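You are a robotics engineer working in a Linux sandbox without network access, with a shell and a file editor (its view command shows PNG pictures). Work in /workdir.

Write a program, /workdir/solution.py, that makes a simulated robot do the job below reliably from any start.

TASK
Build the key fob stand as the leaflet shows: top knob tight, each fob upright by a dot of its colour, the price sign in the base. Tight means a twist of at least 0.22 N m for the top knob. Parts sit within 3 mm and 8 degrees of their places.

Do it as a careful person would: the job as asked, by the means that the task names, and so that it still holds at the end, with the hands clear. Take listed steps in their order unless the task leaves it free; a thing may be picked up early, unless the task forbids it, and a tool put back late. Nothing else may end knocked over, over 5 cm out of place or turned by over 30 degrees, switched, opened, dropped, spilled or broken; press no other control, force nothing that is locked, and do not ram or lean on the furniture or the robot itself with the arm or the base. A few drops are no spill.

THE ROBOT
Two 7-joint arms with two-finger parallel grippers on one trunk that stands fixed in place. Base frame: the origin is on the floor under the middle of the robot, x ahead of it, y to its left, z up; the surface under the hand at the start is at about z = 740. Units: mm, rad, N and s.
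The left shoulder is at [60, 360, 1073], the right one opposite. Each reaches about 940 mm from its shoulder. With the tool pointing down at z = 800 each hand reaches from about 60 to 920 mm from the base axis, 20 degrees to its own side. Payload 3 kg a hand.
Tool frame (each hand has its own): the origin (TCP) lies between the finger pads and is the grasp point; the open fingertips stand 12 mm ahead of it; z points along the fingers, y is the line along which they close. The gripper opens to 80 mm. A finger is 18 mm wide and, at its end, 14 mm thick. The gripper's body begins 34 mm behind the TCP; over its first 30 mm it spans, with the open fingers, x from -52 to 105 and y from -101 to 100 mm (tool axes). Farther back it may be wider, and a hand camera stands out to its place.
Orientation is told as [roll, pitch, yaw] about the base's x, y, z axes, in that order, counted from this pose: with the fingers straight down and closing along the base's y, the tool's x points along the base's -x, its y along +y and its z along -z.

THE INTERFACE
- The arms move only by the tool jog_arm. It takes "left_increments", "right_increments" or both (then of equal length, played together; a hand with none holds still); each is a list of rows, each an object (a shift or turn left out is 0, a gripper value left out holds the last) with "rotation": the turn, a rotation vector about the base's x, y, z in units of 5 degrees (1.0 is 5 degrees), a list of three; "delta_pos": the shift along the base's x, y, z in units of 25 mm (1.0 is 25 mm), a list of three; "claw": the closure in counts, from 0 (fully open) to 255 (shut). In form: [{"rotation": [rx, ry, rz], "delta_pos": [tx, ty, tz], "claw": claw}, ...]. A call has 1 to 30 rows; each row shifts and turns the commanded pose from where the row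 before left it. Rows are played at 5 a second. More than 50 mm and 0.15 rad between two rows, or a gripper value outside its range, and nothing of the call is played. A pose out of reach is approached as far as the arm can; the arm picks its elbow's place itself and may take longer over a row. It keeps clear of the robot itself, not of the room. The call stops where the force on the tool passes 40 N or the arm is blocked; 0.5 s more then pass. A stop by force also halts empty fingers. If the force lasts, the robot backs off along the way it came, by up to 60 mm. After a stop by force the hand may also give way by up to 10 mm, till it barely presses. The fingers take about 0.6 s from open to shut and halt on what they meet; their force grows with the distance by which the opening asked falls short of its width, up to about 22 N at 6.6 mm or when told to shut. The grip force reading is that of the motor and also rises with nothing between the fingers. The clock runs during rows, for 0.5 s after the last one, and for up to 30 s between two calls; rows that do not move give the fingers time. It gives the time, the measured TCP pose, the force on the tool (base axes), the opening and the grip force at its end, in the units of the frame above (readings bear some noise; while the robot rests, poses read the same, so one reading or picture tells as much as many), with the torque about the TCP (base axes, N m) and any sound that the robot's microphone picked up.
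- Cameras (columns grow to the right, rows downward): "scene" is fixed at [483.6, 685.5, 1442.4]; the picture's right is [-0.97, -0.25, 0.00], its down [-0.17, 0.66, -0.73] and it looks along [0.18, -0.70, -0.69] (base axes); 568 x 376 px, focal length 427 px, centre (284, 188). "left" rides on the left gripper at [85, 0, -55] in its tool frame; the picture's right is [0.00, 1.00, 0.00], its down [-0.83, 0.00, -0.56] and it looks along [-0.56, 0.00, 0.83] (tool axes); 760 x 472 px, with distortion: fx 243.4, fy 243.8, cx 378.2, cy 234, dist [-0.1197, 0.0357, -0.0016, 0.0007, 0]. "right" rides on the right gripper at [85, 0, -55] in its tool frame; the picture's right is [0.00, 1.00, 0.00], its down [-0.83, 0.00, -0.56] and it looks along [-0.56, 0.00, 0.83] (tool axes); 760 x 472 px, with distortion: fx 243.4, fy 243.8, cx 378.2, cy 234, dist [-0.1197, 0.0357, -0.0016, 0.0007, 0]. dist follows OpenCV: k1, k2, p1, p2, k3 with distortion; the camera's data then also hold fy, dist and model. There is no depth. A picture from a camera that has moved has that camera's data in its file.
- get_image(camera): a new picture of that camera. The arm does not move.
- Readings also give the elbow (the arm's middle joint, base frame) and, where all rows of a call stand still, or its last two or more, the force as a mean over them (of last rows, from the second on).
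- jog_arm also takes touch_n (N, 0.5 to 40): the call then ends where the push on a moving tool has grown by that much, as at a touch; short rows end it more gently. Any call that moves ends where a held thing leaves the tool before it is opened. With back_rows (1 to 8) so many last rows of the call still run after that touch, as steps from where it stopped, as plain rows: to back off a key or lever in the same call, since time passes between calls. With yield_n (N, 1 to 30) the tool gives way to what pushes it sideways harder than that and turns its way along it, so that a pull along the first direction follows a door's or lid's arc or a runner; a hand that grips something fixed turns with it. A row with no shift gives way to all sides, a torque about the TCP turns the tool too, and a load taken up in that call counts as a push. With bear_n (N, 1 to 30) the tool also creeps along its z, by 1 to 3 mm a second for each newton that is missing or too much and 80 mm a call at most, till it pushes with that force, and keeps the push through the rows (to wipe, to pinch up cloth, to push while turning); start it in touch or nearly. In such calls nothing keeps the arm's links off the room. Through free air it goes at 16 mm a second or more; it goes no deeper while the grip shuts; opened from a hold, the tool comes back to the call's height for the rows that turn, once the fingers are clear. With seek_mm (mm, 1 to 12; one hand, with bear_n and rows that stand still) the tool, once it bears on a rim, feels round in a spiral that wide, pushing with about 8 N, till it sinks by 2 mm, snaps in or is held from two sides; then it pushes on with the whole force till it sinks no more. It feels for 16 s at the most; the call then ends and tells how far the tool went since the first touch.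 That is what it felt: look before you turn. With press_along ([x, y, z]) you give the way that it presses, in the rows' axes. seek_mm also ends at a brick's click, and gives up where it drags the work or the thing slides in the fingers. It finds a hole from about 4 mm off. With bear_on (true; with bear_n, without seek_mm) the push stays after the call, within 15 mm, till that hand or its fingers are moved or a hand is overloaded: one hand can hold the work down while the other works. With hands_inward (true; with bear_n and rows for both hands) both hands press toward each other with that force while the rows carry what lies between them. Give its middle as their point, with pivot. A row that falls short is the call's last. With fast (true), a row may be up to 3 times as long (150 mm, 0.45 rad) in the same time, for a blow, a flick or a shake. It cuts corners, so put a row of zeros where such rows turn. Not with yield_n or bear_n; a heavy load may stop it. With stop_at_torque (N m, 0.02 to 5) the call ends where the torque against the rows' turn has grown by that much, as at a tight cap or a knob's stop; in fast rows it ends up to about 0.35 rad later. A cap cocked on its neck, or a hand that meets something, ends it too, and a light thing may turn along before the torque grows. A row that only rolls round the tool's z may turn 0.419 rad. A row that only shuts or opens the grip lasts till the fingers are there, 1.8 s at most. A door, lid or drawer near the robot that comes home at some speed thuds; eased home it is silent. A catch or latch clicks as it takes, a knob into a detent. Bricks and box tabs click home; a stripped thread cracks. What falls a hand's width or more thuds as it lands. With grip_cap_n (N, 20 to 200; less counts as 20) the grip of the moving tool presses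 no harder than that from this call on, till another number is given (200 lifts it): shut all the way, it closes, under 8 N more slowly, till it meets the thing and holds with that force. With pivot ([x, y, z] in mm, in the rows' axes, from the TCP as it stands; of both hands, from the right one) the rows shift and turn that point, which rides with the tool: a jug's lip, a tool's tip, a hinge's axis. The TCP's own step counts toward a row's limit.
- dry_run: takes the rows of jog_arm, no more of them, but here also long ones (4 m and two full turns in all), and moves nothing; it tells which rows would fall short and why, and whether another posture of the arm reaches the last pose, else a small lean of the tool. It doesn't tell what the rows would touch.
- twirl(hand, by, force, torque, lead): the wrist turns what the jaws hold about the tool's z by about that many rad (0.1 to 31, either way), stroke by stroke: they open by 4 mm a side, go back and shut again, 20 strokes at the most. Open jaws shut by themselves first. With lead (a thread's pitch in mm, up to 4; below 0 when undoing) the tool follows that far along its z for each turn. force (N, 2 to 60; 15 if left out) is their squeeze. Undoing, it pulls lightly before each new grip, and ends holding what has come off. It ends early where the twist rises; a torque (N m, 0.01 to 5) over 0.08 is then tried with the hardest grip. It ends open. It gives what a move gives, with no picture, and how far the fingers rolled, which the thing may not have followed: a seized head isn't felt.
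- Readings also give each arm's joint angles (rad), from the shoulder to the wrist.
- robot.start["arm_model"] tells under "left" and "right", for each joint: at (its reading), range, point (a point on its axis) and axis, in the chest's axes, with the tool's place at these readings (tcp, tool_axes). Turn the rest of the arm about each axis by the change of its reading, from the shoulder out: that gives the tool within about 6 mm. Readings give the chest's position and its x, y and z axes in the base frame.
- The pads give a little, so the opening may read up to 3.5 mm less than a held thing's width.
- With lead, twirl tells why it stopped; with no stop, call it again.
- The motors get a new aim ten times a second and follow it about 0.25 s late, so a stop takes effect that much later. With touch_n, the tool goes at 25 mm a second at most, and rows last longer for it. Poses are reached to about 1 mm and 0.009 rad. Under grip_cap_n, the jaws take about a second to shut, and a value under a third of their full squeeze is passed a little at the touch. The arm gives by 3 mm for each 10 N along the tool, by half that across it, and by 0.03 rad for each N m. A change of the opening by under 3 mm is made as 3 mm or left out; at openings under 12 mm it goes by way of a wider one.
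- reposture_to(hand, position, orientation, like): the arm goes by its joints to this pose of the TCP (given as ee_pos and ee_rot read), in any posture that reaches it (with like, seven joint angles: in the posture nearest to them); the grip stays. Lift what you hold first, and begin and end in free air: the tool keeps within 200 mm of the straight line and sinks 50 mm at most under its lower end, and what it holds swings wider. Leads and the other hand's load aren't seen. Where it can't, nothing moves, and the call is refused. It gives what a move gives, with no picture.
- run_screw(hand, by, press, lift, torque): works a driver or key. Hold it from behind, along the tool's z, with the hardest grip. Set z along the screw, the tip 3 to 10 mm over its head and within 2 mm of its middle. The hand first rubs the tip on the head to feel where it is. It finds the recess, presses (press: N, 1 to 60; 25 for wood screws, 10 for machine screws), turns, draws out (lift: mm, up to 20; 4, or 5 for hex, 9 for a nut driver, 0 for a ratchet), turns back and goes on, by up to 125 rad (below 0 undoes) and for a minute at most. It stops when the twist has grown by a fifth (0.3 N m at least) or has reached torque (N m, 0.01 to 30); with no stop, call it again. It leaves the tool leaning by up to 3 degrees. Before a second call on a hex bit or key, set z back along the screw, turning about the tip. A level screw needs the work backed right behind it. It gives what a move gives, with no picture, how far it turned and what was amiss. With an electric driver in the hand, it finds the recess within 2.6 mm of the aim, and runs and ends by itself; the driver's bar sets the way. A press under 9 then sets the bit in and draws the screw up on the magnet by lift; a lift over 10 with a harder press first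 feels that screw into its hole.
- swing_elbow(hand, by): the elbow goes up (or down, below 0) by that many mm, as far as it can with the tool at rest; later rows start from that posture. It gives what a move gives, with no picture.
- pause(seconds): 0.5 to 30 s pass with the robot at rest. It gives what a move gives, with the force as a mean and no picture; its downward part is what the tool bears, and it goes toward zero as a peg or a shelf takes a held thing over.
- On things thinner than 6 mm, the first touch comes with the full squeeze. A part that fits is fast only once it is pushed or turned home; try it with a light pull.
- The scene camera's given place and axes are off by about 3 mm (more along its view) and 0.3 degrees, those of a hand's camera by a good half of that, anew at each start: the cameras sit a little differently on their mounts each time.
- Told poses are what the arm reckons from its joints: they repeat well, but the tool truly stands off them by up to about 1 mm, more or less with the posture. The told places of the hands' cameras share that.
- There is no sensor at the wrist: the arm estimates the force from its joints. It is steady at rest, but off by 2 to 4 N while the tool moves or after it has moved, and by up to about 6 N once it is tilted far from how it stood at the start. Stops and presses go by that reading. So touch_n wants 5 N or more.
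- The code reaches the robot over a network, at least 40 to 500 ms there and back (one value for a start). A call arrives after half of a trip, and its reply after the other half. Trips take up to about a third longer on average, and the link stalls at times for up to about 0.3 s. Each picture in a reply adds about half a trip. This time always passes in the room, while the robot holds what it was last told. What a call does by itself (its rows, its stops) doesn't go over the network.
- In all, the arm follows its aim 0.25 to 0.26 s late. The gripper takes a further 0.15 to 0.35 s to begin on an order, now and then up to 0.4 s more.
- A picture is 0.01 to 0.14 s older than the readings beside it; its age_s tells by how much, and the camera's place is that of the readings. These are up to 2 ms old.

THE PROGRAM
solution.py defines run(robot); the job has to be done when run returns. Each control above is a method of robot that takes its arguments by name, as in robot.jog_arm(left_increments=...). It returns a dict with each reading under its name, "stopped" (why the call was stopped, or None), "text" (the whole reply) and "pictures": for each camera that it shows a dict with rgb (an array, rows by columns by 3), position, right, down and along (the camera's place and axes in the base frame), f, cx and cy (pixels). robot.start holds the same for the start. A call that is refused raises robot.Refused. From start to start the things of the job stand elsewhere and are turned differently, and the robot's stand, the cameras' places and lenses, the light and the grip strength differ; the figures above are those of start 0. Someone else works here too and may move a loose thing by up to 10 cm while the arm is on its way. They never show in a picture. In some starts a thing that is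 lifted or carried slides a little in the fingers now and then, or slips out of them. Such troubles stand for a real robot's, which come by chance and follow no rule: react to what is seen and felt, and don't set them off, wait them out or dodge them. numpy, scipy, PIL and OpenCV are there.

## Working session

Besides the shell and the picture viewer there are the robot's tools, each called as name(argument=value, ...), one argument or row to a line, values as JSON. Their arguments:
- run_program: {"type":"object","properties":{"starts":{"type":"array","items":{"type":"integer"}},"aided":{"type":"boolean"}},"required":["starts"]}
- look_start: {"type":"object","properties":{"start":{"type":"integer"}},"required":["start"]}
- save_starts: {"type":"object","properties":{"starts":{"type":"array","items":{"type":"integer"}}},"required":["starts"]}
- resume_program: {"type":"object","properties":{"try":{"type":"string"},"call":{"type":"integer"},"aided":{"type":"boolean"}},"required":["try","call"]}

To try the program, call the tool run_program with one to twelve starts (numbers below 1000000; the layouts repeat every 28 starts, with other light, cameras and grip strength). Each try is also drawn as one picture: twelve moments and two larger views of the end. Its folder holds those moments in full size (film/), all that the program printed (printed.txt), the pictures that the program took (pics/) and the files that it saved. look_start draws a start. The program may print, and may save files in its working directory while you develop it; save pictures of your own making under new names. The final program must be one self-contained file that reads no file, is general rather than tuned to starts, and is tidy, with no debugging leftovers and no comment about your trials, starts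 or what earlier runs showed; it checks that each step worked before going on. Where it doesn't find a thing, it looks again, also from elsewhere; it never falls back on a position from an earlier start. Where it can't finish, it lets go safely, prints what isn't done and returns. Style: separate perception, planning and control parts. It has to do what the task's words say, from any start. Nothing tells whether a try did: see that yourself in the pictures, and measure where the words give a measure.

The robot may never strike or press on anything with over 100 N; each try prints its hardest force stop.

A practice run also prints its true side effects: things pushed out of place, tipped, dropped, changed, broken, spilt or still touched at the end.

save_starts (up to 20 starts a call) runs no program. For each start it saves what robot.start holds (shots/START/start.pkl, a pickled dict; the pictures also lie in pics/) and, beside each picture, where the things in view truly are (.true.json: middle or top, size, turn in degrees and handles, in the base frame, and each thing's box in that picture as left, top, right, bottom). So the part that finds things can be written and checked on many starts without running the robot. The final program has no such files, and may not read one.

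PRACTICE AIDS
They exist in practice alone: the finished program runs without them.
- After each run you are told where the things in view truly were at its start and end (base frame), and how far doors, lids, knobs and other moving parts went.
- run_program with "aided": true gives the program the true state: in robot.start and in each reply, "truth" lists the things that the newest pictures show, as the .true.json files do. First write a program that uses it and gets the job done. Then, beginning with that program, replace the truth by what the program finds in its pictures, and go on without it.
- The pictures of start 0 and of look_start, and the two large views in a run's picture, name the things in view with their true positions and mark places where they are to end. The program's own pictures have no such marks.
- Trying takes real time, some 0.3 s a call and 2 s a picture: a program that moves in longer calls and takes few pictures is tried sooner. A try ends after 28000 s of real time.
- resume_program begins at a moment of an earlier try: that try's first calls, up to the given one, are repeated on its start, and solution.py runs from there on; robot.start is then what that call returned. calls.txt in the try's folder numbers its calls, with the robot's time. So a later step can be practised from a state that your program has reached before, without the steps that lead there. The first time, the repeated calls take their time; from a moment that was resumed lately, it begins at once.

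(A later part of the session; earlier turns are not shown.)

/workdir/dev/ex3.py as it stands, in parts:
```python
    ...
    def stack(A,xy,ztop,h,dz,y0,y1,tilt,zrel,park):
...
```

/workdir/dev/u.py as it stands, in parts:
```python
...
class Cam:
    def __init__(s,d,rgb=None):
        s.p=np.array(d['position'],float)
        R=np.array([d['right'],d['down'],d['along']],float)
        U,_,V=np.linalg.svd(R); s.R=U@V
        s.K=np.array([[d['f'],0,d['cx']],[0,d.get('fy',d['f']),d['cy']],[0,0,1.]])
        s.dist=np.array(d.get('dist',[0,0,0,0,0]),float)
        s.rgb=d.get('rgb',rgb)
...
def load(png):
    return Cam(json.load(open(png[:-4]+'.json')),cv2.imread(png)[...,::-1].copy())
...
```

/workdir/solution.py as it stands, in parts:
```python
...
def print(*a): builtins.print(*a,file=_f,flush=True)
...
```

View /workdir/tmp/a.png

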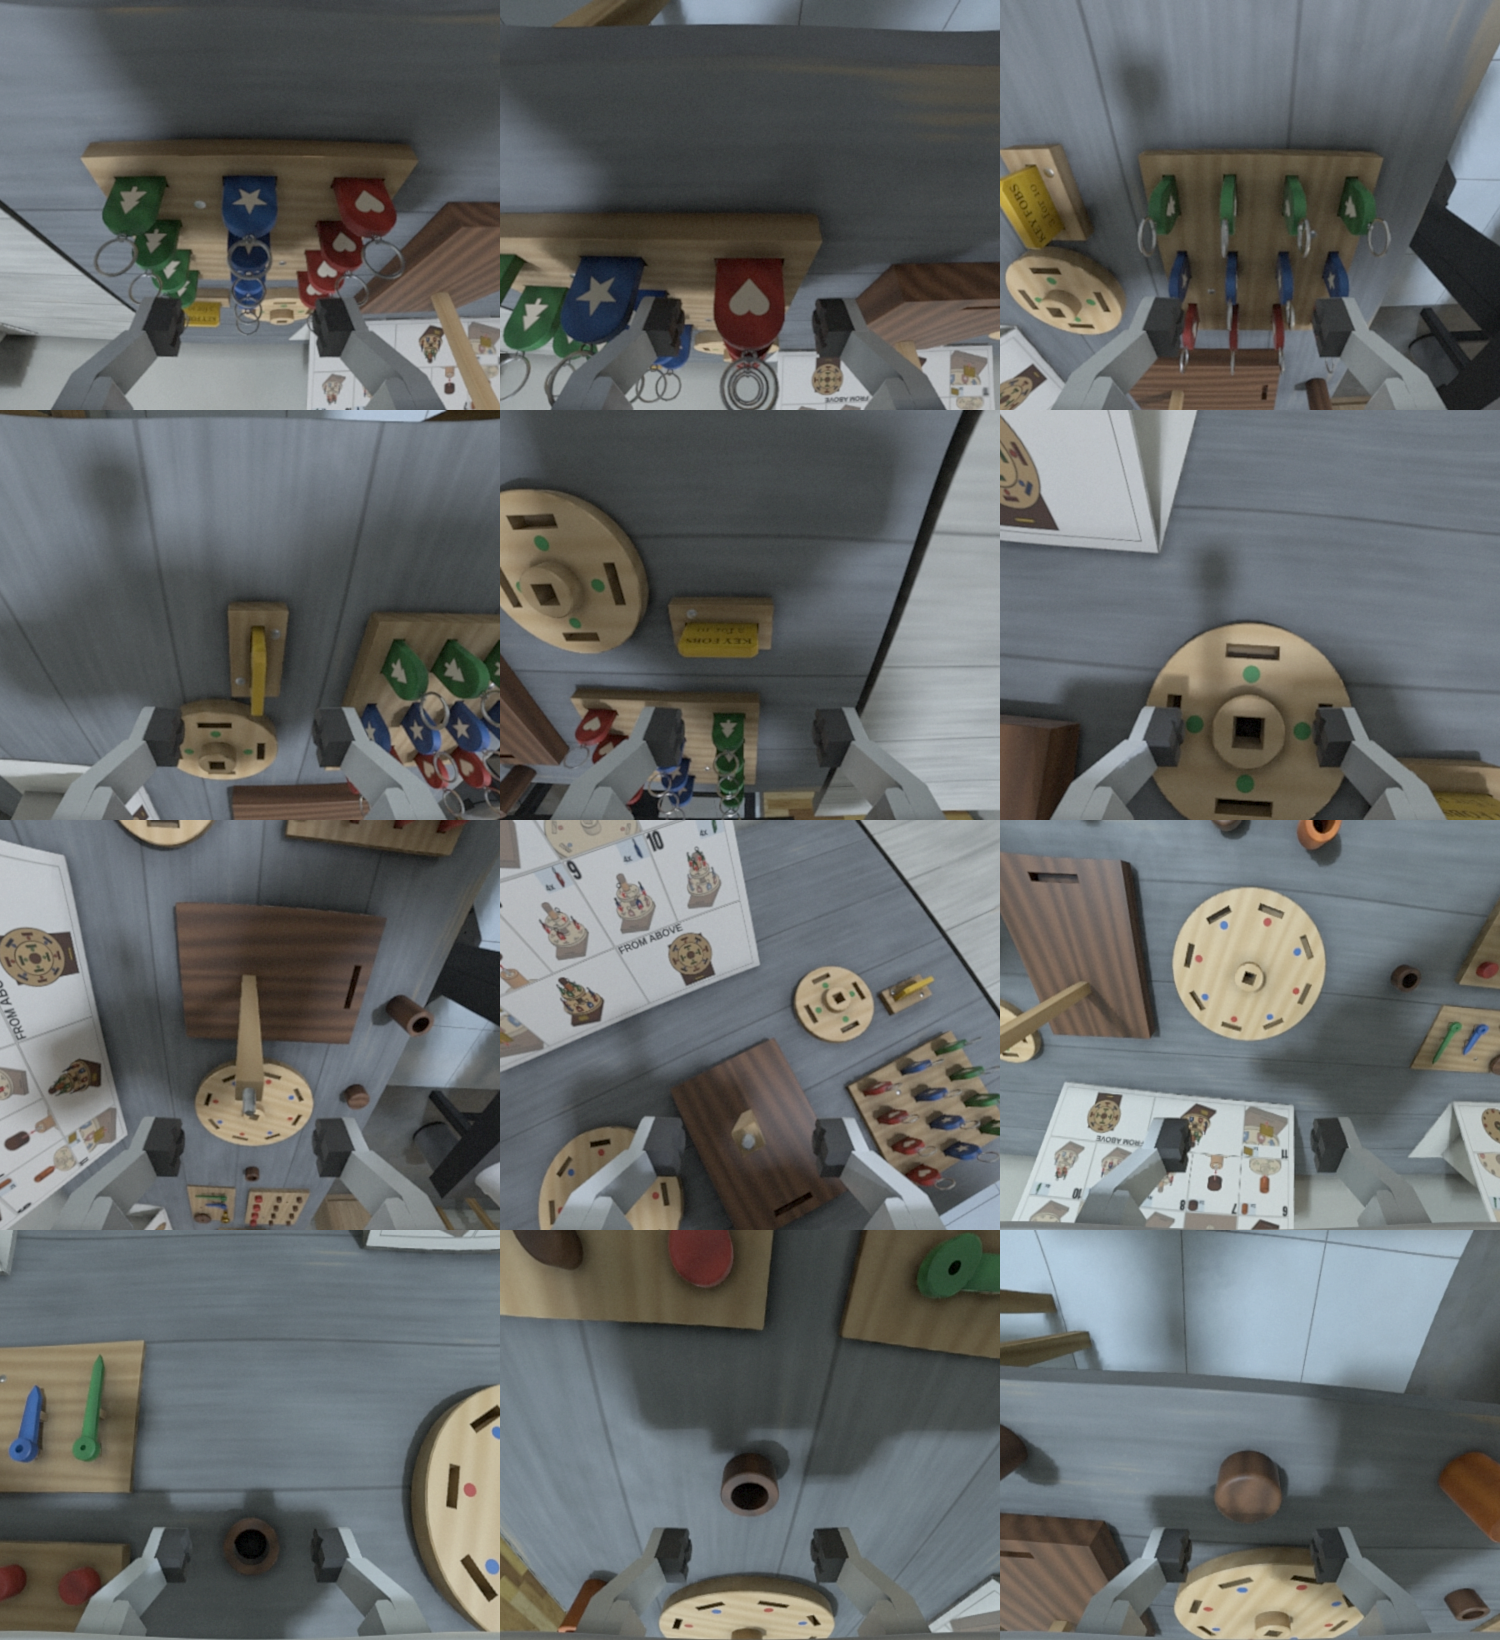

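```bash
mkdir -p /workdir/src && cd /workdir
cat > src/a_model.py <<'E'
"""Builds the key fob stand of the leaflet with two arms and their hand cameras.

Sections: geometry, model of the parts, perception, planning, control, the job.
Lengths are in mm, angles in degrees, poses are 4 x 4 matrices in the base frame.
"""
import itertools
from dataclasses import dataclass, field

import cv2
import numpy as np
from scipy import ndimage
from scipy.spatial.transform import Rotation

# =============================================================================
# Geometry
# =============================================================================

UP = np.array([0.0, 0.0, 1.0])


def shift(x=0.0, y=0.0, z=0.0):
    pose = np.eye(4)
    pose[:3, 3] = x, y, z
    return pose


def turn(axis, angle):
    i, j = {"x": (1, 2), "y": (2, 0), "z": (0, 1)}[axis]
    cos, sin = np.cos(np.radians(angle)), np.sin(np.radians(angle))
    pose = np.eye(4)
    pose[[i, i, j, j], [i, j, i, j]] = cos, -sin, sin, cos
    return pose


def motion(step):
    """The pose for a shift (first three numbers) and a rotation vector (last three)."""
    pose = shift(*step[:3])
    pose[:3, :3] = Rotation.from_rotvec(step[3:], degrees=True).as_matrix()
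    return pose


def step_between(start, end):
    """Shift and rotation vector, in base axes, that lead from one pose to another."""
    spin = Rotation.from_matrix(end[:3, :3] @ start[:3, :3].T).as_rotvec(degrees=True)
    return end[:3, 3] - start[:3, 3], spin


def raised(pose, height):
    return shift(z=height) @ pose


def apply(pose, points):
    return points @ pose[:3, :3].T + pose[:3, 3]


def inverse(pose):
    return np.linalg.inv(pose)


def length(vectors):
    return np.sqrt(np.einsum("...i,...i", vectors, vectors))


def unit(vectors):
    return vectors / np.maximum(length(vectors), 1e-9)[..., None]


def wrap(angle, period=360.0):
    return (angle + period / 2) % period - period / 2


def bearing(vectors):
    return np.degrees(np.arctan2(vectors[..., 1], vectors[..., 0]))


def tilt(pose):
    return np.degrees(np.arccos(np.clip(pose[2, 2], -1, 1)))


# =============================================================================
# Model of the parts and of the hand
# =============================================================================

TABLE_Z = 740.0

# Mean and spread of (log brightness, log red/green, log green/blue), relative to the table top.
TONES = {
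    "table": ((0.0, 0.0, 0.0), (0.5, 0.06, 0.07)),
    "white": ((0.9, 0.05, 0.12), (0.25, 0.06, 0.06)),
    "dark": ((-1.6, 0.3, 0.25), (0.4, 0.2, 0.25)),
    "pad": ((-1.2, 0.05, 0.08), (0.3, 0.06, 0.07)),
    "walnut": ((-0.3, 0.32, 0.22), (0.4, 0.1, 0.08)),
    "beech": ((0.3, 0.21, 0.34), (0.45, 0.06, 0.09)),
    "orange": ((0.0, 0.65, 0.6), (0.5, 0.15, 0.18)),
    "yellow": ((0.1, 0.25, 1.2), (0.5, 0.1, 0.35)),
    "red": ((-0.5, 0.85, 0.18), (0.6, 0.25, 0.12)),
    "blue": ((-0.4, -0.25, -0.38), (0.6, 0.17, 0.16)),
    "green": ((-0.4, -0.38, 0.45), (0.6, 0.22, 0.15)),
}
COLOURS = list(TONES)
TONE_MEANS = np.array([mean for mean, _ in TONES.values()], np.float32)
TONE_SPREADS = np.array([spread for _, spread in TONES.values()], np.float32)
TABLE = COLOURS.index("table")
UNKNOWN = -1


@dataclass(eq=False)
class Solid:
    """A box, or a cylinder about its z axis. One without thickness is a mark on a surface."""
    frame: np.ndarray
    half: np.ndarray
    colour: int
    round: bool

    @property
    def is_mark(self):
        return self.half[2] < 0.1

    def edges(self, spacing, eye=None):
        """Points and tangents along the edges, and along the outline as seen from `eye`."""
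        points, tangents = [], []

        def line(middle, axis):
            count = int(np.clip(2 * self.half[axis] / spacing, 1, 60))
            along = np.outer((np.arange(count) + 0.5) * 2 / count - 1, np.eye(3)[axis])
            points.append(middle + along * self.half)
            tangents.append(np.tile(np.eye(3)[axis], (count, 1)))

        ends = (0,) if self.is_mark else (-1, 1)
        if self.round:
            radius = self.half[0]
            count = 4 * int(np.clip(np.pi * radius / 2 / spacing, 2, 40))
            angles = np.arange(count) * 2 * np.pi / count
            ring = np.c_[np.cos(angles), np.sin(angles), 0 * angles]
            for end in ends:
                points.append(radius * ring + end * self.half[2] * UP)
                tangents.append(np.cross(UP, ring))
            if eye is not None:
                eye = apply(inverse(self.frame), eye)
                aside = np.arccos(radius / max(length(eye[:2]), radius))
                angles = np.arctan2(eye[1], eye[0]) + np.array([-aside, aside])
            for angle in angles if self.half[2] > spacing else ():
                line(radius * np.array([np.cos(angle), np.sin(angle), 0]), 2)
        else:
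            for side, end in itertools.product((-1, 1), ends):
                line(self.half * (0, side, end), 0)
                line(self.half * (side, 0, end), 1)
                if end:
                    line(self.half * (side, end, 0), 2)
        return apply(self.frame, np.vstack(points)), np.vstack(tangents) @ self.frame[:3, :3].T


def box(colour, xs, ys, zs, frame=np.eye(4), round=False):
    """Each extent is a (low, high) pair, or a size that is centred on zero."""
    spans = np.array([(-s / 2, s / 2) if np.isscalar(s) else sorted(s) for s in (xs, ys, zs)], float)
    colour = UNKNOWN if colour is None else COLOURS.index(colour)
    return Solid(frame @ shift(*spans.mean(1)), np.ptp(spans, axis=1) / 2, colour, round)


def cylinder(colour, diameter, zs, frame=np.eye(4)):
    return box(colour, diameter, diameter, zs, frame, round=True)


def mark(z):
    return z - 0.05, z + 0.05


@dataclass(eq=False)
class Body:
    """A rigid thing. Its origin is under its middle, and z is up when it stands as it should."""
    name: str
    solids: list
    height: float = 0.0
    symmetry: float = 360.0    # it looks the same after this turn about z; 0 for round things
    reversible: bool = False   # it looks the same upside down
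    grip_width: float = 0.0
    grip_height: float = 0.0
    pose: np.ndarray = None
    riders: list = field(default_factory=list)

    def family(self):
        return [self] + [body for rider in self.riders for body in rider.family()]

    def move_to(self, pose):
        change = pose @ inverse(self.pose)
        for body in self.family():
            body.pose = change @ body.pose


BASE_THICKNESS, POST_TOP, STUD_TOP = 24.0, 201.0, 215.0
DISC_THICKNESS, SLOT_DEPTH, RACK_THICKNESS = 16.0, 12.0, 16.0
SIGN_SLOT = shift(x=-120.0, z=BASE_THICKNESS - SLOT_DEPTH)
UPRIGHT_DISC = turn("y", 90)
# Colour: tier, distance of the slots from the post, distance of the dots, bearing of the first.
FOB_PLACES = {
    "red": ("large tier", 76.0, 64.0, 0),
    "blue": ("large tier", 76.0, 64.0, 45),
    "green": ("small tier", 40.0, 28.0, 0),
}


def make_base():
    """The origin is under the post, and the sign's slot lies toward -x."""
    return Body("base", [
        box("walnut", (-135, 75), 150, (0, BASE_THICKNESS)),
        box("dark", 7.7, 51, mark(SLOT_DEPTH), SIGN_SLOT),
        box("beech", 13.5, 13.5, (BASE_THICKNESS, POST_TOP)),
        cylinder(None, 6, (POST_TOP, STUD_TOP)),
    ], STUD_TOP, grip_width=13.5, grip_height=POST_TOP - 16)


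def make_sleeve(name, colour, height):
    solids = [cylinder(colour, 32, (0, height))] + [cylinder("dark", 20.1, mark(z)) for z in (0, height)]
    return Body(name, solids, height, symmetry=0, reversible=True, grip_width=32, grip_height=height - 2)


def make_tier(name, diameter):
    solids = [cylinder("beech", diameter, (0, DISC_THICKNESS)),
              cylinder("beech", 34, (DISC_THICKNESS, 30)),
              box("dark", 14.5, 14.5, mark(30))]
    for colour, (tier, slot, dot, first) in FOB_PLACES.items():
        for angle in range(first, 360, 90) if tier == name else ():
            solids.append(box("dark", 7.7, 29, mark(DISC_THICKNESS), turn("z", angle) @ shift(slot)))
            solids.append(cylinder(colour, 9, mark(DISC_THICKNESS), turn("z", angle) @ shift(dot)))
    return Body(name, solids, 30, symmetry=90, grip_width=34, grip_height=31)


def make_knob():
    solids = [cylinder("walnut", 36, (3, 20)), cylinder("walnut", 30, (0, 23))]
    return Body("knob", solids, 23, symmetry=0, grip_width=36, grip_height=16)


def make_fob(colour):
    """Like the sign, it faces along x."""
    return Body(f"{colour} fob", [
        box(colour, 7, 28, (0, 32)),
        cylinder(colour, 28, 7, shift(z=32) @ UPRIGHT_DISC),
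        cylinder(None, 26, 2.5, shift(z=55) @ UPRIGHT_DISC),
    ], 68, symmetry=180, grip_width=28, grip_height=39)


def make_rack():
    rack = Body("rack", [box("beech", 155, 180, (0, RACK_THICKNESS))], RACK_THICKNESS, pose=np.eye(4))
    for (column, colour), row in itertools.product(enumerate(FOB_PLACES), range(4)):
        fob = make_fob(colour)
        fob.pose = shift(40 * row - 60, 62 - 62 * column, RACK_THICKNESS - SLOT_DEPTH)
        rack.riders.append(fob)
    return rack


def make_holder():
    sign = Body("sign", [box("yellow", 7, 50, (0, 46))], 46, symmetry=180, grip_width=50, grip_height=39,
                pose=shift(z=RACK_THICKNESS - SLOT_DEPTH))
    return Body("holder", [box("beech", 38, 70, (0, RACK_THICKNESS))], RACK_THICKNESS, symmetry=180,
                pose=np.eye(4), riders=[sign])


def make_hand(opening, pose=np.eye(4)):
    """The gripper with its camera and the arm's last link, in the tool frame."""
    gap = opening / 2
    solids = [box(None, 42, 206, (-100, -34)),
              box(None, (-52, -21), 36, (-80, -46)),
              box(None, (77, 113), 28, (-83, -49)),
              box(None, (21, 55), 28, (-100, -80)),
              box(None, (55, 80), 28, (-92, -68)),
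              cylinder(None, 92, (-260, -105)),
              box(None, 70, (0, 100), (-165, -120)),
              box(None, 40, (-100, 0), (-125, -100))]
    for side in (-1, 1):
        solids.append(box(None, 18, (side * gap, side * (gap + 14)), (-10, 12)))
        solids.append(box(None, 21, (side * (gap + 3), side * (gap + 27)), (-34, -10)))
    return Body("hand", solids, pose=pose)


def make_pads(opening, pose):
    """The dark pads of the fingers, without their soft and uneven faces."""
    gap, solids = opening / 2, []
    for side in (-1, 1):
        solids.append(box("pad", 18, (side * (gap + 2), side * (gap + 10)), (-10, 12)))
        solids.append(box(None, 19, (side * (gap - 1), side * (gap + 4)), (-10.5, 12.5)))
    return Body("pads", solids, pose=pose)


class Scene:
    """The solids of some bodies where they stand now, for casting rays and taking distances."""

    def __init__(self, bodies):
        self.solids = [solid for body in bodies for solid in body.solids]
        frames = np.array([body.pose @ solid.frame for body in bodies for solid in body.solids])
        self.axes, self.centres = frames[:, :3, :3], frames[:, :3, 3]
        self.half = np.array([solid.half for solid in self.solids])
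        self.round = np.array([solid.round for solid in self.solids])
        self.colours = np.array([solid.colour for solid in self.solids])

    def cast(self, origin, directions):
        """Depth and colour of what each ray meets first; where it meets nothing it sees the table."""
        toward = self.centres - origin
        near = (toward @ directions.T) ** 2 > (length(toward) ** 2 - length(self.half) ** 2)[:, None]
        solid, ray = np.nonzero(near)
        start = np.einsum("sji,sj->si", self.axes, -toward)[solid]
        heading = np.einsum("kji,kj->ki", self.axes[solid], directions[ray]) + 1e-12
        half, round = self.half[solid], self.round[solid]
        middle, spread = -start / heading, half / np.abs(heading)
        speed = (heading[round, :2] ** 2).sum(1)
        closest = -(start[round, :2] * heading[round, :2]).sum(1) / speed
        chord = closest ** 2 - ((start[round, :2] ** 2).sum(1) - half[round, 0] ** 2) / speed
        middle[round, :2] = closest[:, None]
        spread[round, :2] = (np.sign(chord) * np.sqrt(np.abs(chord)))[:, None]
        entry, leave = (middle - spread).max(1), (middle + spread).min(1)
        hits = np.flatnonzero((entry > 0) & (entry < leave))
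        hits = hits[np.argsort(-entry[hits])]
        depth, colour = np.full(len(directions), np.inf), np.full(len(directions), TABLE)
        depth[ray[hits]], colour[ray[hits]] = entry[hits], self.colours[solid[hits]]
        return depth, colour


E
cat > src/b_perception.py <<'E'
# =============================================================================
# Perception
# =============================================================================

CELL = 3.0
WORK_AREA = (330.0, 1140.0, -690.0, 750.0)
TONE_WEIGHTS = np.array([1 / 0.45, 1 / 0.08, 1 / 0.1], np.float32)


class View:
    """One picture of a hand camera, with the hand that took it."""

    def __init__(self, picture, hand, mount_error, table_tone):
        left, _, right = np.linalg.svd(np.array([picture["right"], picture["down"], picture["along"]], float))
        self.axes = left @ right
        self.origin = np.array(picture["position"], float) + hand.pose[:3, :3] @ mount_error
        self.focal = np.array([picture["f"], picture.get("fy", picture["f"])])
        self.centre = np.array([picture["cx"], picture["cy"]])
        self.distortion = picture.get("dist", np.zeros(5))
        self.hand = hand
        self.rgb = cv2.GaussianBlur(np.asarray(picture["rgb"], np.float32), (0, 0), 0.6)
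        self.table_tone = table_tone

    def project(self, points):
        """Pixel of each point; points that the lens cannot see land far outside the picture."""
        local = (points - self.origin) @ self.axes.T
        depth = np.maximum(local[..., 2], 1.0)
        x, y = np.clip(local[..., 0] / depth, -9, 9), np.clip(local[..., 1] / depth, -9, 9)
        k1, k2, p1, p2, k3 = self.distortion
        r2 = x * x + y * y
        gain = 1 + r2 * (k1 + r2 * (k2 + r2 * k3))
        bent = np.stack([x * gain + 2 * p1 * x * y + p2 * (r2 + 2 * x * x),
                         y * gain + 2 * p2 * x * y + p1 * (r2 + 2 * y * y)], -1)
        return bent * self.focal + self.centre

    def shows(self, pixels, border=3):
        rows, columns = self.rgb.shape[:2]
        return np.all((pixels > border) & (pixels < np.array([columns, rows]) - 1 - border), axis=-1)

    def tones(self, rgb):
        red, green, blue = np.moveaxis(np.log(np.maximum(rgb, 0) + 4), -1, 0)
        return np.stack([(red + green + blue) / 3, red - green, green - blue], -1) - self.table_tone


def sample(image, pixels, how=cv2.INTER_LINEAR):
    return cv2.remap(image, pixels.astype(np.float32), None, how, borderMode=cv2.BORDER_REPLICATE)


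@dataclass
class Edges:
    """Points on a model's visible edges, and the edges of the picture found across each of them."""
    points: np.ndarray
    gradient: np.ndarray    # pixels across the edge for each mm that the point moves
    offsets: np.ndarray     # of the three likeliest picture edges, in pixels
    quality: np.ndarray     # 0 to 1: how well their change of colour agrees with the model's


def visible_edges(view, bodies, scene):
    """Points and tangents of the edges with a different colour on each side, and those colours."""
    points, tangents = [], []
    for body in bodies:
        eye = apply(inverse(body.pose), view.origin)
        for solid in body.solids:
            if solid.colour != UNKNOWN:
                local, along = solid.edges(3 * length(eye - solid.frame[:3, 3]) / view.focal[0], eye)
                points.append(apply(body.pose, local))
                tangents.append(along @ body.pose[:3, :3].T)
    points, tangents = np.vstack(points), np.vstack(tangents)
    sight, distance = unit(points - view.origin), length(points - view.origin)
    across = unit(np.cross(tangents, sight))
    rays = sight + np.array([-2, -0.2, 0.2, 2])[:, None, None] * across / view.focal[0]
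    depth, colour = (found.reshape(4, -1) for found in scene.cast(view.origin, unit(rays).reshape(-1, 3)))
    keep = (view.shows(view.project(points), 8) & (colour != UNKNOWN).all(0) & (depth[1:3].min(0) > distance - 4)
            & (colour[0] == colour[1]) & (colour[1] != colour[2]) & (colour[2] == colour[3]))
    return points[keep], tangents[keep], colour[0, keep], colour[3, keep]


def measure_edges(view, bodies, scene, reach):
    """Looks up to `reach` mm to either side of each visible edge of the bodies."""
    points, tangents, before, after = visible_edges(view, bodies, scene)
    if not len(points):
        return Edges(*[np.zeros((0, 3))] * 4)
    pixels = view.project(points)
    along = unit(view.project(points + 0.1 * tangents) - pixels)
    normal = np.c_[along[:, 1], -along[:, 0]]
    gradient = np.stack([((view.project(points + 0.1 * axis) - pixels) * normal).sum(1) * 10
                         for axis in np.eye(3)], 1)
    span = np.ceil(np.clip(reach * np.percentile(length(gradient), 80), 3, 30)) + 2
    steps = np.arange(-span, span + 0.1, 0.5)
    line = pixels[:, None] + steps[:, None] * normal[:, None]
    profile = np.mean([sample(view.rgb, line + aside * along[:, None], cv2.INTER_CUBIC) for aside in (-1, 0, 1)], 0)
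    slope = length(profile[:, 4:-2] - profile[:, 2:-4])
    low, middle, high = slope[:, :-2], slope[:, 1:-1], slope[:, 2:]
    offsets = steps[4:-4] + 0.25 * (low - high) / np.minimum(low + high - 2 * middle, -1e-6)
    tones = view.tones(profile) * TONE_WEIGHTS
    wanted = (TONE_MEANS[after] - TONE_MEANS[before]) * TONE_WEIGHTS
    agreement = np.einsum("nsc,nc->ns", tones[:, 8:] - tones[:, :-8], wanted / (wanted ** 2).sum(1)[:, None])
    peak = middle >= ndimage.maximum_filter1d(slope, 7, axis=1)[:, 1:-1]
    quality = np.clip(agreement / 0.45, 0, 1) ** 2 * peak * (middle > 2)
    best = np.argsort(np.abs(steps[4:-4]) * 0.3 / span - quality, axis=1)[:, :3]
    quality = np.take_along_axis(quality, best, 1)
    return Edges(points, gradient, np.take_along_axis(offsets, best, 1) * (quality > 0), quality)


def solve_edges(edges, frame, spread, so_far, window):
    """The small motion, in `frame`, that lays the model's edges on those found, and how well each lies."""
    pull = edges.gradient @ frame[:3, :3]
    jacobian = np.c_[pull, np.radians(np.cross(apply(inverse(frame), edges.points), pull))]
    prior = np.diag(1 / np.maximum(spread, 1e-3) ** 2)
    step, weight = np.zeros(6), np.zeros(len(pull))
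    for width in np.geomspace(max(window, 0.6), 0.6, 12):
        miss = (edges.offsets - (jacobian @ step)[:, None]) / width
        likely = edges.quality * np.exp(-0.5 * miss ** 2)
        likely /= likely.sum(1, keepdims=True) + 0.1
        weight, trust = likely.sum(1), 1 / max(width, 1.0) ** 2
        step = np.linalg.solve(trust * jacobian.T @ (weight[:, None] * jacobian) + prior,
                               trust * jacobian.T @ (likely * edges.offsets).sum(1) - prior @ so_far)
    return step, weight


def fit(body, views, others, spread, frame=None):
    """Fits a body and its riders to the pictures, without moving it.

    `spread` tells how far it may be off along and about the axes of `frame` (by default those of
    the base, at the body). Gives the pose and the share of the visible edges that bear it out.
    """
    family, start, spread = body.family(), body.pose, np.array(spread, float)
    frame = shift(*start[:3, 3]) if frame is None else frame
    others = [other for other in others if other not in family]
    total, reach, weight = np.zeros(6), 2 * spread[:3].max() + 1, ()
    for _ in range(5):
        found = [measure_edges(view, family, Scene(family + others + [view.hand]), reach) for view in views]
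        edges = Edges(*(np.vstack([getattr(one, name) for one in found]) for name in Edges.__annotations__))
        if len(edges.points) < 8:
            weight = ()
            break
        step, weight = solve_edges(edges, frame, spread, total, reach * np.median(length(edges.gradient)) / 2)
        total += step
        body.move_to(frame @ motion(total) @ inverse(frame) @ start)
        reach = max(reach / 3, 1.5)
        if length(step) < 0.25:
            break
    pose = body.pose
    body.move_to(start)
    return pose, float(np.mean(weight)) if len(weight) else 0.0


E
cat > dev/w.py <<'E'
import sys,pickle,json,glob,time,numpy as np,cv2
np.set_printoptions(precision=2,suppress=True,linewidth=200)
for _f in sorted(glob.glob('/workdir/src/*.py')): exec(compile(open(_f).read(),_f,'exec'),globals())
def save(n,rgb): cv2.imwrite('/workdir/tmp/'+n,np.ascontiguousarray(np.asarray(rgb)[...,::-1]))
def gam(im,g=0.7): return (255*(np.clip(im,0,255)/255.)**g).astype(np.uint8)
M3={'left':[-1.84,.76,-4.37,-2.02,.5,.54],'right':[-1.11,1.66,4.73,.04,.29,-2.67]}
def tool(l):
    T=np.eye(4); T[:3,:3]=l['R']; T[:3,3]=l['p']; return T
def view3(l,tone=(4.6,-.06,-.1)):
    v=View(l['pic'],make_hand(l['w'],tool(l)),np.zeros(3),np.array(tone,np.float32)); m=np.array(M3[l['side']])
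    v.origin=v.origin+v.axes.T@m[:3]; v.axes=Rotation.from_rotvec(m[3:]/1000).as_matrix().T@v.axes; return v
def overlay(v,bodies,others=(),z=3,size=None,allv=False):
    if allv: P=np.vstack([apply(b.pose,s.edges(1.5,apply(inverse(b.pose),v.origin))[0]) for b in bodies for s in b.solids])
    else: P=visible_edges(v,bodies,Scene(list(bodies)+[o for o in others if o not in bodies]+[v.hand]))[0]
    uv=v.project(P); uv=uv[v.shows(uv)]
    c=(uv.min(0)+uv.max(0))/2 if len(uv) else np.array([380,236.])
    if size: z=min(8,size/(np.ptp(uv,axis=0).max()+20)) if len(uv) else 1; w=h=size
    else: w,h=(int(k*z) for k in v.rgb.shape[1::-1]); c=np.array(v.rgb.shape[1::-1])/2
    A=np.array([[z,0,w/2-z*c[0]],[0,z,h/2-z*c[1]]])
    im=gam(cv2.warpAffine(v.rgb,A,(w,h),flags=cv2.INTER_CUBIC),0.6)
    for p in uv*z+A[:,2]: cv2.circle(im,(int(round(p[0])),int(round(p[1]))),1,(255,255,0),-1)
    return im
def grid(ims,n):
    ims=list(ims)+[np.zeros_like(ims[0])]*(-len(ims)%n)
    return np.vstack([np.hstack(ims[k:k+n]) for k in range(0,len(ims),n)])
def truth(layout):
    T={}
    for c in ('scene','left','right'):
        for t in json.load(open(f'/workdir/shots/{layout%28}/pics/000_{c}.true.json'))['things']:
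            l=T.setdefault(t['name'],[])
            if not any(np.allclose(t['centre'],o['centre'],atol=2) for o in l): l.append(t)
    return T
def at(x,y,yaw=0,z=740): return shift(x,y,z)@turn('z',yaw)
def show(T): return np.r_[T[:3,3],Rotation.from_matrix(T[:3,:3]).as_euler('xyz',degrees=True)]
E
cat > dev/t2.py <<'E'
exec(open('dev/w.py').read())
L=pickle.load(open('data/close3.pkl','rb')); V=[view3(l) for l in L]
base=make_base(); base.pose=at(703.5,-113,-3)
large=make_tier('large tier',190); large.pose=at(696.3,99.1,-19)
small=make_tier('small tier',112); small.pose=at(776,-295,-4)
rack=make_rack(); rack.move_to(at(585,-329.5,-4.3))
holder=make_holder(); holder.move_to(at(740,-400,-4))
short=make_sleeve('short','walnut',20); short.pose=at(698,306)
knob=make_knob(); knob.pose=at(531,76)
W=[b for x in (base,large,small,rack,holder,short,knob) for b in x.family()]
SETS=((base,range(23,32)),(large,range(32,37)),(small,[15,16,17,18,19,20,22]),(rack,range(8,15)),(holder,[14,15,16,17,21]),(short,[37,38,39]),(knob,[40,41]))
if __name__=='__main__':
  for b,ids in SETS:
    for sp in ((8,8,0,0,0,5),(2,2,0,0,0,2)):
        t=time.time(); p,s=fit(b,[V[i] for i in ids],W,sp); b.move_to(p)
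    print(b.name,show(p),round(s,2),'%.2fs'%(time.time()-t))
  ims=[overlay(V[i],b,W,size=500,allv=True) for i,b in ((11,rack.riders[:1]),(13,rack.family()),(9,rack.riders[:1]),(15,holder.family()),(16,holder.family()),(21,holder.family()),(41,[knob]),(38,[short]))]
  ims.append(overlay(V[25],[Body('',[box('beech',13.5,13.5,(185,201)),base.solids[3]],pose=base.pose)],W,size=500,allv=True))
  save('a.png',grid(ims,3))
E
python3 dev/t2.py
```

```text
base [ 704.25 -113.    740.      0.     -0.     -3.39] 0.78 0.05s
large tier [695.99  98.87 740.     0.     0.   -18.75] 0.82 0.05s
small tier [ 776.46 -295.14  740.     -0.     -0.     -3.62] 0.76 0.05s
rack [ 585.08 -329.48  740.     -0.     -0.     -4.37] 0.62 0.16s
holder [ 734.9  -401.24  740.     -0.      0.     -3.73] 0.48 0.09s
short [697.8  305.93 740.     0.    -0.     0.  ] 0.68 0.01s
knob [531.57  76.07 740.     0.    -0.    -0.01] 0.57 0.01s
```

View /workdir/tmp/a.png

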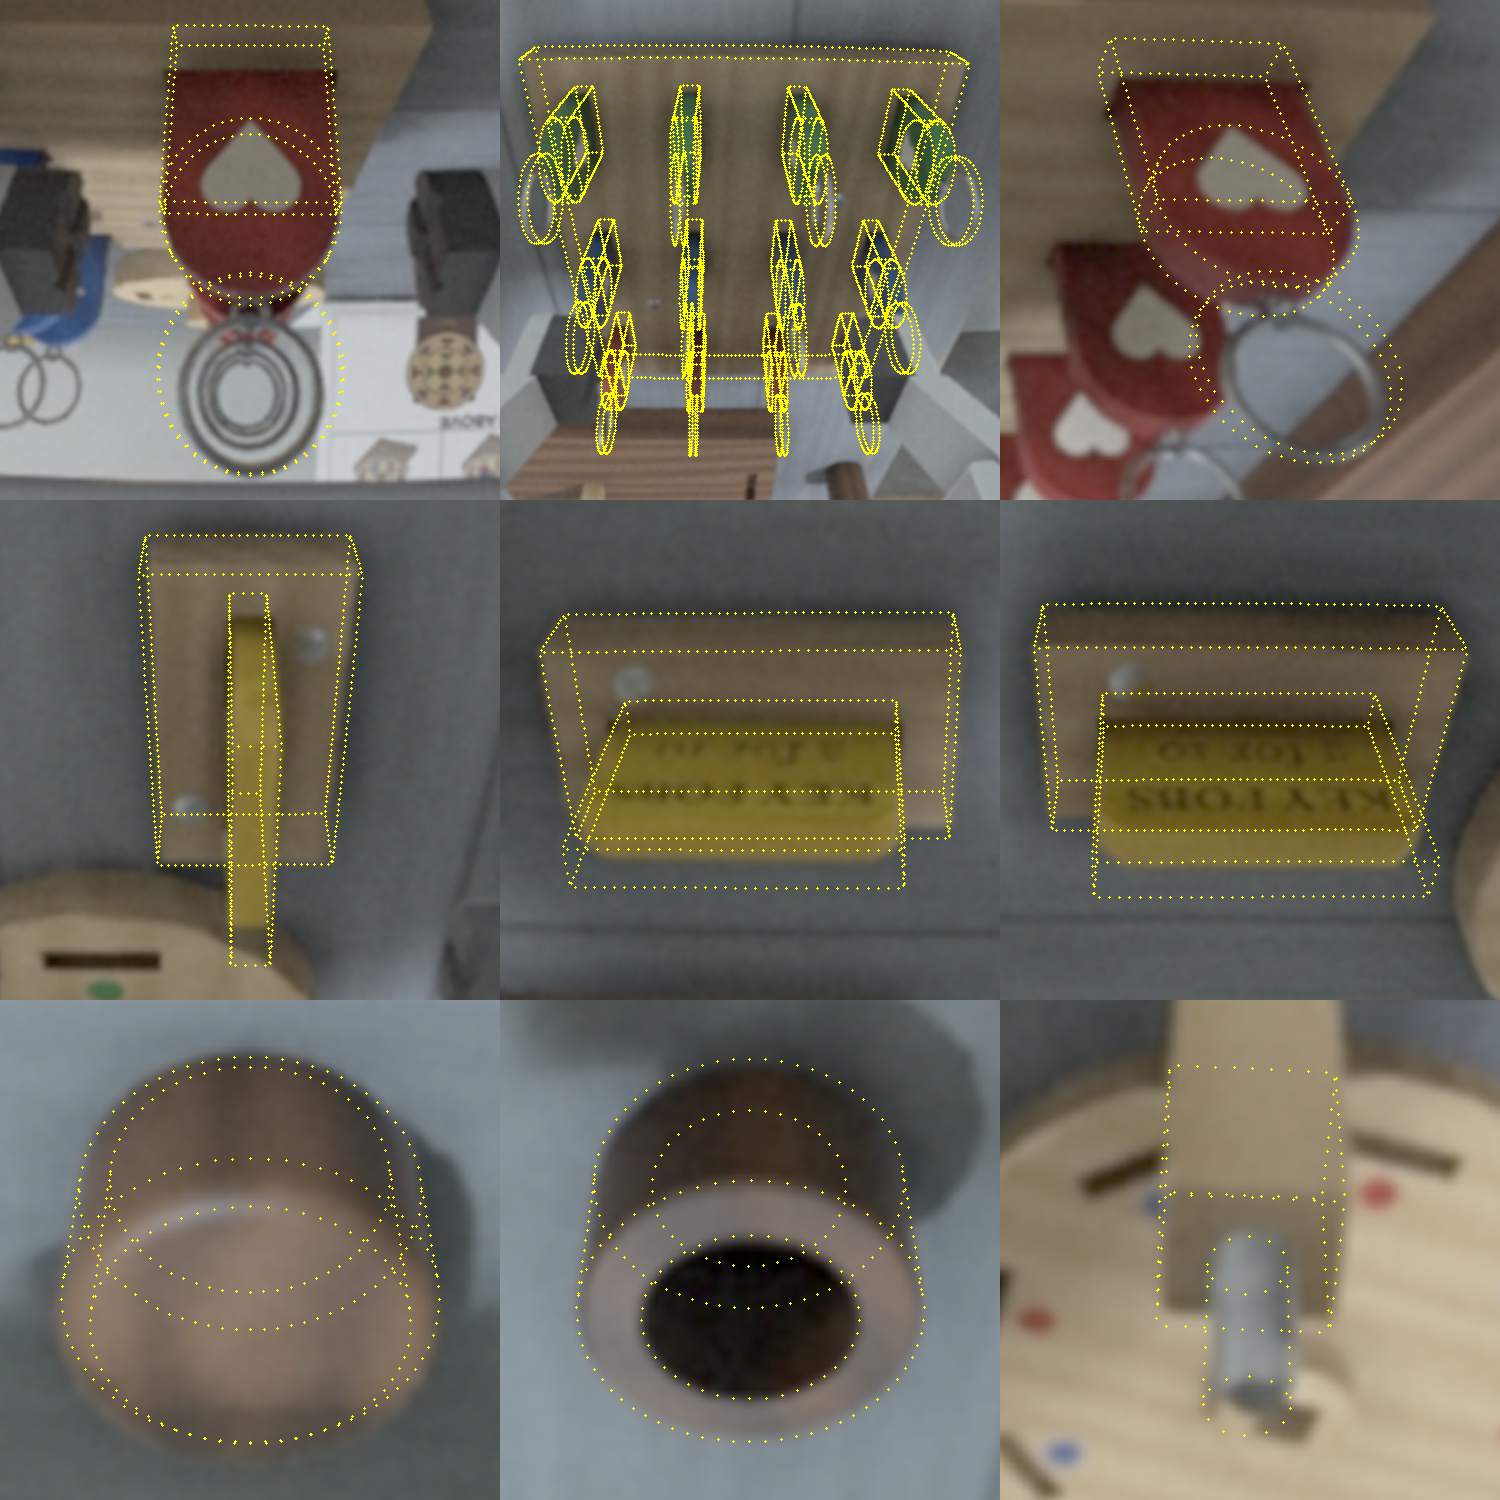

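```bash
cd /workdir && sed -i 's/box("yellow", 7, 50, (0, 46))\], 46/box("yellow", 7, 50, (0, 42))], 42/; s/cylinder(None, 26, 2.5, shift(z=55)/cylinder(None, 21, 2.5, shift(z=57.5)/; s/24.0, 201.0, 215.0/24.0, 200.0, 215.0/; s/13.5, 13.5, (BASE/14, 14, (BASE/; s/grip_width=13.5/grip_width=14/' src/a_model.py && cat > dev/t3.py <<'E'
__name__='x'
exec(open('dev/t2.py').read())
L2=pickle.load(open('data/cal3.pkl','rb')); V2=[view3(l) for l in L2]
def dims(body,views,free_pose=True,reach=1.5):
    fam=body.family(); rows=[]; keys={}
    for vi,v in enumerate(views):
        e=measure_edges(v,fam,Scene(fam+[o for o in W if o not in fam]+([v.hand] if body.name!='pads' else [])),reach)
        k=np.argmax(e.quality*np.exp(-(e.offsets/2)**2),1); q=e.quality[np.arange(len(k)),k]; o=e.offsets[np.arange(len(k)),k]
        for P,g,qq,oo in zip(e.points,e.gradient,q,o):
            if qq<.4: continue
            r={}
            for b in fam:
                for s in b.solids:
                    F=b.pose@s.frame; l=(P-F[:3,3])@F[:3,:3]; gl=g@F[:3,:3]; nm=f"{COLOURS[s.colour]}{'C' if s.round else 'B'}{s.half*2}"
                    on={}
                    if s.round:
                        if length(l[:2])>s.half[0]+.01 or abs(l[2])>s.half[2]+.01: continue
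                        if abs(length(l[:2])-s.half[0])<.01: on[nm+' r']=gl[:2]@unit(l[:2])
                        if s.is_mark and s.half[0]<6: on[nm+' x']=gl[0]
                    else:
                        if np.any(abs(l)>s.half+.01): continue
                        for a in (0,1):
                            if abs(abs(l[a])-s.half[a])<.01: on[nm+' '+'+-'[int(l[a]<0)]+'xy'[a]]=gl[a]*np.sign(l[a])
                    if not s.is_mark and abs(abs(l[2])-s.half[2])<.01 and P[2]>740.1: on[nm+' '+'+-'[int(l[2]<0)]+'z']=gl[2]*np.sign(l[2])
                    if s.is_mark and on: on[nm+' z']=gl[2]
                    if len(on)>len(r): r=on
            r['pose x']=g[0]; r['pose y']=g[1]; r['pose yaw']=np.radians(np.cross(P-body.pose[:3,3],g)[2])
            for a in range(3): r[f'~{vi} {a}']=g[a]*.15
            for k_ in r: keys.setdefault(k_,len(keys))
            rows.append((r,oo))
    A=np.zeros((len(rows),len(keys))); y=np.array([o for _,o in rows])
    for i,(r,_) in enumerate(rows):
        for k_,val in r.items(): A[i,keys[k_]]=val
    w=np.ones(len(y))
    for _ in range(15):
        x=np.linalg.solve(A.T@(w[:,None]*A)+np.eye(len(keys))*.1,A.T@(w*y)); res=y-A@x; w=1/(1+(res/.3)**2)
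    print(body.name,show(body.pose),len(y),'med res',np.median(abs(res)).round(2))
    G={}
    for k_ in sorted(keys):
        if k_[0]!='~': G.setdefault(k_.rsplit(' ',1)[0],[]).append(f"{k_.rsplit(' ',1)[1]}={x[keys[k_]]:.2f}")
    for k_ in G: print('   ',k_,*G[k_])
for b,ids in SETS:
    vs=[V[i] for i in ids]+{'large tier':V2[13:20],'knob':V2[20:22],'holder':V2[23:]}.get(b.name,[])
    for sp in ((8,8,0,0,0,5),(2,2,0,0,0,2)):
        p,s=fit(b,vs,W,sp); b.move_to(p)
    dims(b,vs)
E
python3 dev/t3.py
```

```text
Traceback (most recent call last):
  File "/workdir/dev/t3.py", line 3, in <module>
    L2=pickle.load(open('data/cal3.pkl','rb')); V2=[view3(l) for l in L2]
                                                    ~~~~~^^^
  File "<string>", line 10, in view3
  File "<string>", line 8, in tool
KeyError: 'R'
```

```bash
cd /workdir && python3 - <<'E'
import pickle
L=pickle.load(open('data/cal3.pkl','rb'))
for l in L:
    k=l['side'][0].upper(); l['p']=l[k+'p']; l['R']=l[k+'R']
pickle.dump(L,open('data/cal3.pkl','wb'))
E
python3 dev/t3.py
```

```text
base [ 704.22 -113.    740.      0.     -0.     -3.39] 2590 med res 0.16
    beechB[ 14.  14. 176.] +x=-0.64 +y=-0.10 +z=-0.78 -x=0.74 -y=0.09 -z=-0.51
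    darkB[ 7.7 51.   0.1] +x=1.50 +y=0.18 -x=-1.37 -y=0.00 z=-1.19
    pose x=0.47 y=0.03 yaw=-0.01
    walnutB[210. 150.  24.] +x=-0.54 +y=-0.09 +z=-0.97 -x=0.48 -y=-0.15
large tier [696.48  99.04 740.     0.     0.   -18.75] 5453 med res 0.11
    beechC[190. 190.  16.] +z=0.03 r=-0.51
    blueC[9.  9.  0.1] r=0.02 x=-0.24 z=0.88
    darkB[ 7.7 29.   0.1] +x=-0.34 +y=-0.05 -x=0.26 -y=-0.04 z=0.81
    darkB[14.5 14.5  0.1] +x=-0.15 +y=-0.14 -x=-0.02 -y=0.03 z=0.78
    pose x=-0.40 y=0.03 yaw=0.02
    redC[9.  9.  0.1] r=0.04 x=-0.23 z=0.85
small tier [ 776.46 -295.14  740.     -0.     -0.     -3.62] 2090 med res 0.11
    beechC[112. 112.  16.] +z=-1.23 r=-0.14
    beechC[34. 34. 14.] +z=-0.69 r=-0.70
    darkB[ 7.7 29.   0.1] +x=-0.06 +y=-0.03 -x=-0.08 -y=-0.00 z=-0.55
    darkB[14.5 14.5  0.1] +x=-0.12 +y=-0.10 -x=-0.02 -y=-0.03 z=-0.54
    greenC[9.  9.  0.1] r=0.04 x=0.02 z=-0.48
    pose x=-0.12 y=0.10 yaw=0.07
rack [ 585.05 -329.48  740.     -0.     -0.     -4.39] 2622 med res 0.18
    beechB[155. 180.  16.] +x=0.31 +y=-0.08 +z=-2.26 -x=0.14 -y=-0.42
    blueB[ 7. 28. 32.] +x=-0.37 +y=-0.28 +z=0.00 -x=-0.31 -y=-0.38
    blueC[28. 28.  7.] +z=-0.33 -z=-0.35 r=-0.40
    greenB[ 7. 28. 32.] +x=-0.08 +y=-0.42 +z=0.07 -x=-0.34 -y=-0.57
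    greenC[28. 28.  7.] +z=-0.02 -z=-0.33 r=-0.67
    pose x=0.10 y=-0.07 yaw=-0.08
    redB[ 7. 28. 32.] +x=-0.74 +y=-0.16 +z=0.21 -x=-0.42 -y=-0.21
    redC[28. 28.  7.] +z=-0.53 -z=-0.24 r=-0.36
holder [ 734.46 -401.03  740.     -0.      0.     -4.24] 701 med res 0.16
    beechB[38. 70. 16.] +x=-0.88 +y=0.88 +z=-2.26 -x=-1.25 -y=0.66
    pose x=0.41 y=0.16 yaw=-0.19
    yellowB[ 7. 50. 42.] +x=-0.03 +y=-0.31 +z=-2.50 -x=-0.06 -y=-0.28
short [697.8  305.93 740.     0.    -0.     0.  ] 304 med res 0.19
    darkC[20.1 20.1  0.1] r=0.08 z=-0.07
    pose x=-0.04 y=-0.11 yaw=0.00
    walnutC[32. 32. 20.] +z=-0.80 r=-0.12
knob [531.98  75.73 740.     0.    -0.    -0.01] 261 med res 0.17
    pose x=0.08 y=-0.03 yaw=-0.00
    walnutC[30. 30. 23.] +z=1.03 r=1.09
    walnutC[36. 36. 17.] +z=2.12 -z=2.06 r=-0.12
```

```bash
cd /workdir && python3 - <<'E'
s=open('src/a_model.py').read()
s=s.replace("DISC_THICKNESS, SLOT_DEPTH, RACK_THICKNESS = 16.0, 12.0, 16.0","DISC_THICKNESS, SLOT_DEPTH = 16.0, 12.0\nRACK_THICKNESS, RACK_FLOOR = 14.0, 4.0")
s=s.replace("RACK_THICKNESS - SLOT_DEPTH","RACK_FLOOR").replace("x=-120.0","x=-118.0").replace('155, 180','156, 180').replace('38, 70','36, 72')
s=s.replace('(0, 42))], 42, symmetry=180, grip_width=50, grip_height=39','(0, 40))], 40, symmetry=180, grip_width=50, grip_height=34')
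s=s.replace('cylinder("walnut", 36, (3, 20)), cylinder("walnut", 30, (0, 23))','cylinder("walnut", 36, (1, 22)), cylinder("walnut", 33, (0, 24))').replace('solids, 23,','solids, 24,')
open('src/a_model.py','w').write(s)
E
cat > dev/t4.py <<'E'
__name__='x'
exec(open('dev/t2.py').read())
ims=[]
for i in (0,1,4,5,6,7):
    b=make_pads(L[i]['w'],tool(L[i])); b.solids=b.solids[:1] if i!=5 else b.solids[2:3]
    ims.append(overlay(V[i],[b],size=500,allv=True))
save('a.png',grid(ims,3))
E
python3 dev/t4.py
```

```text
(no output)
```

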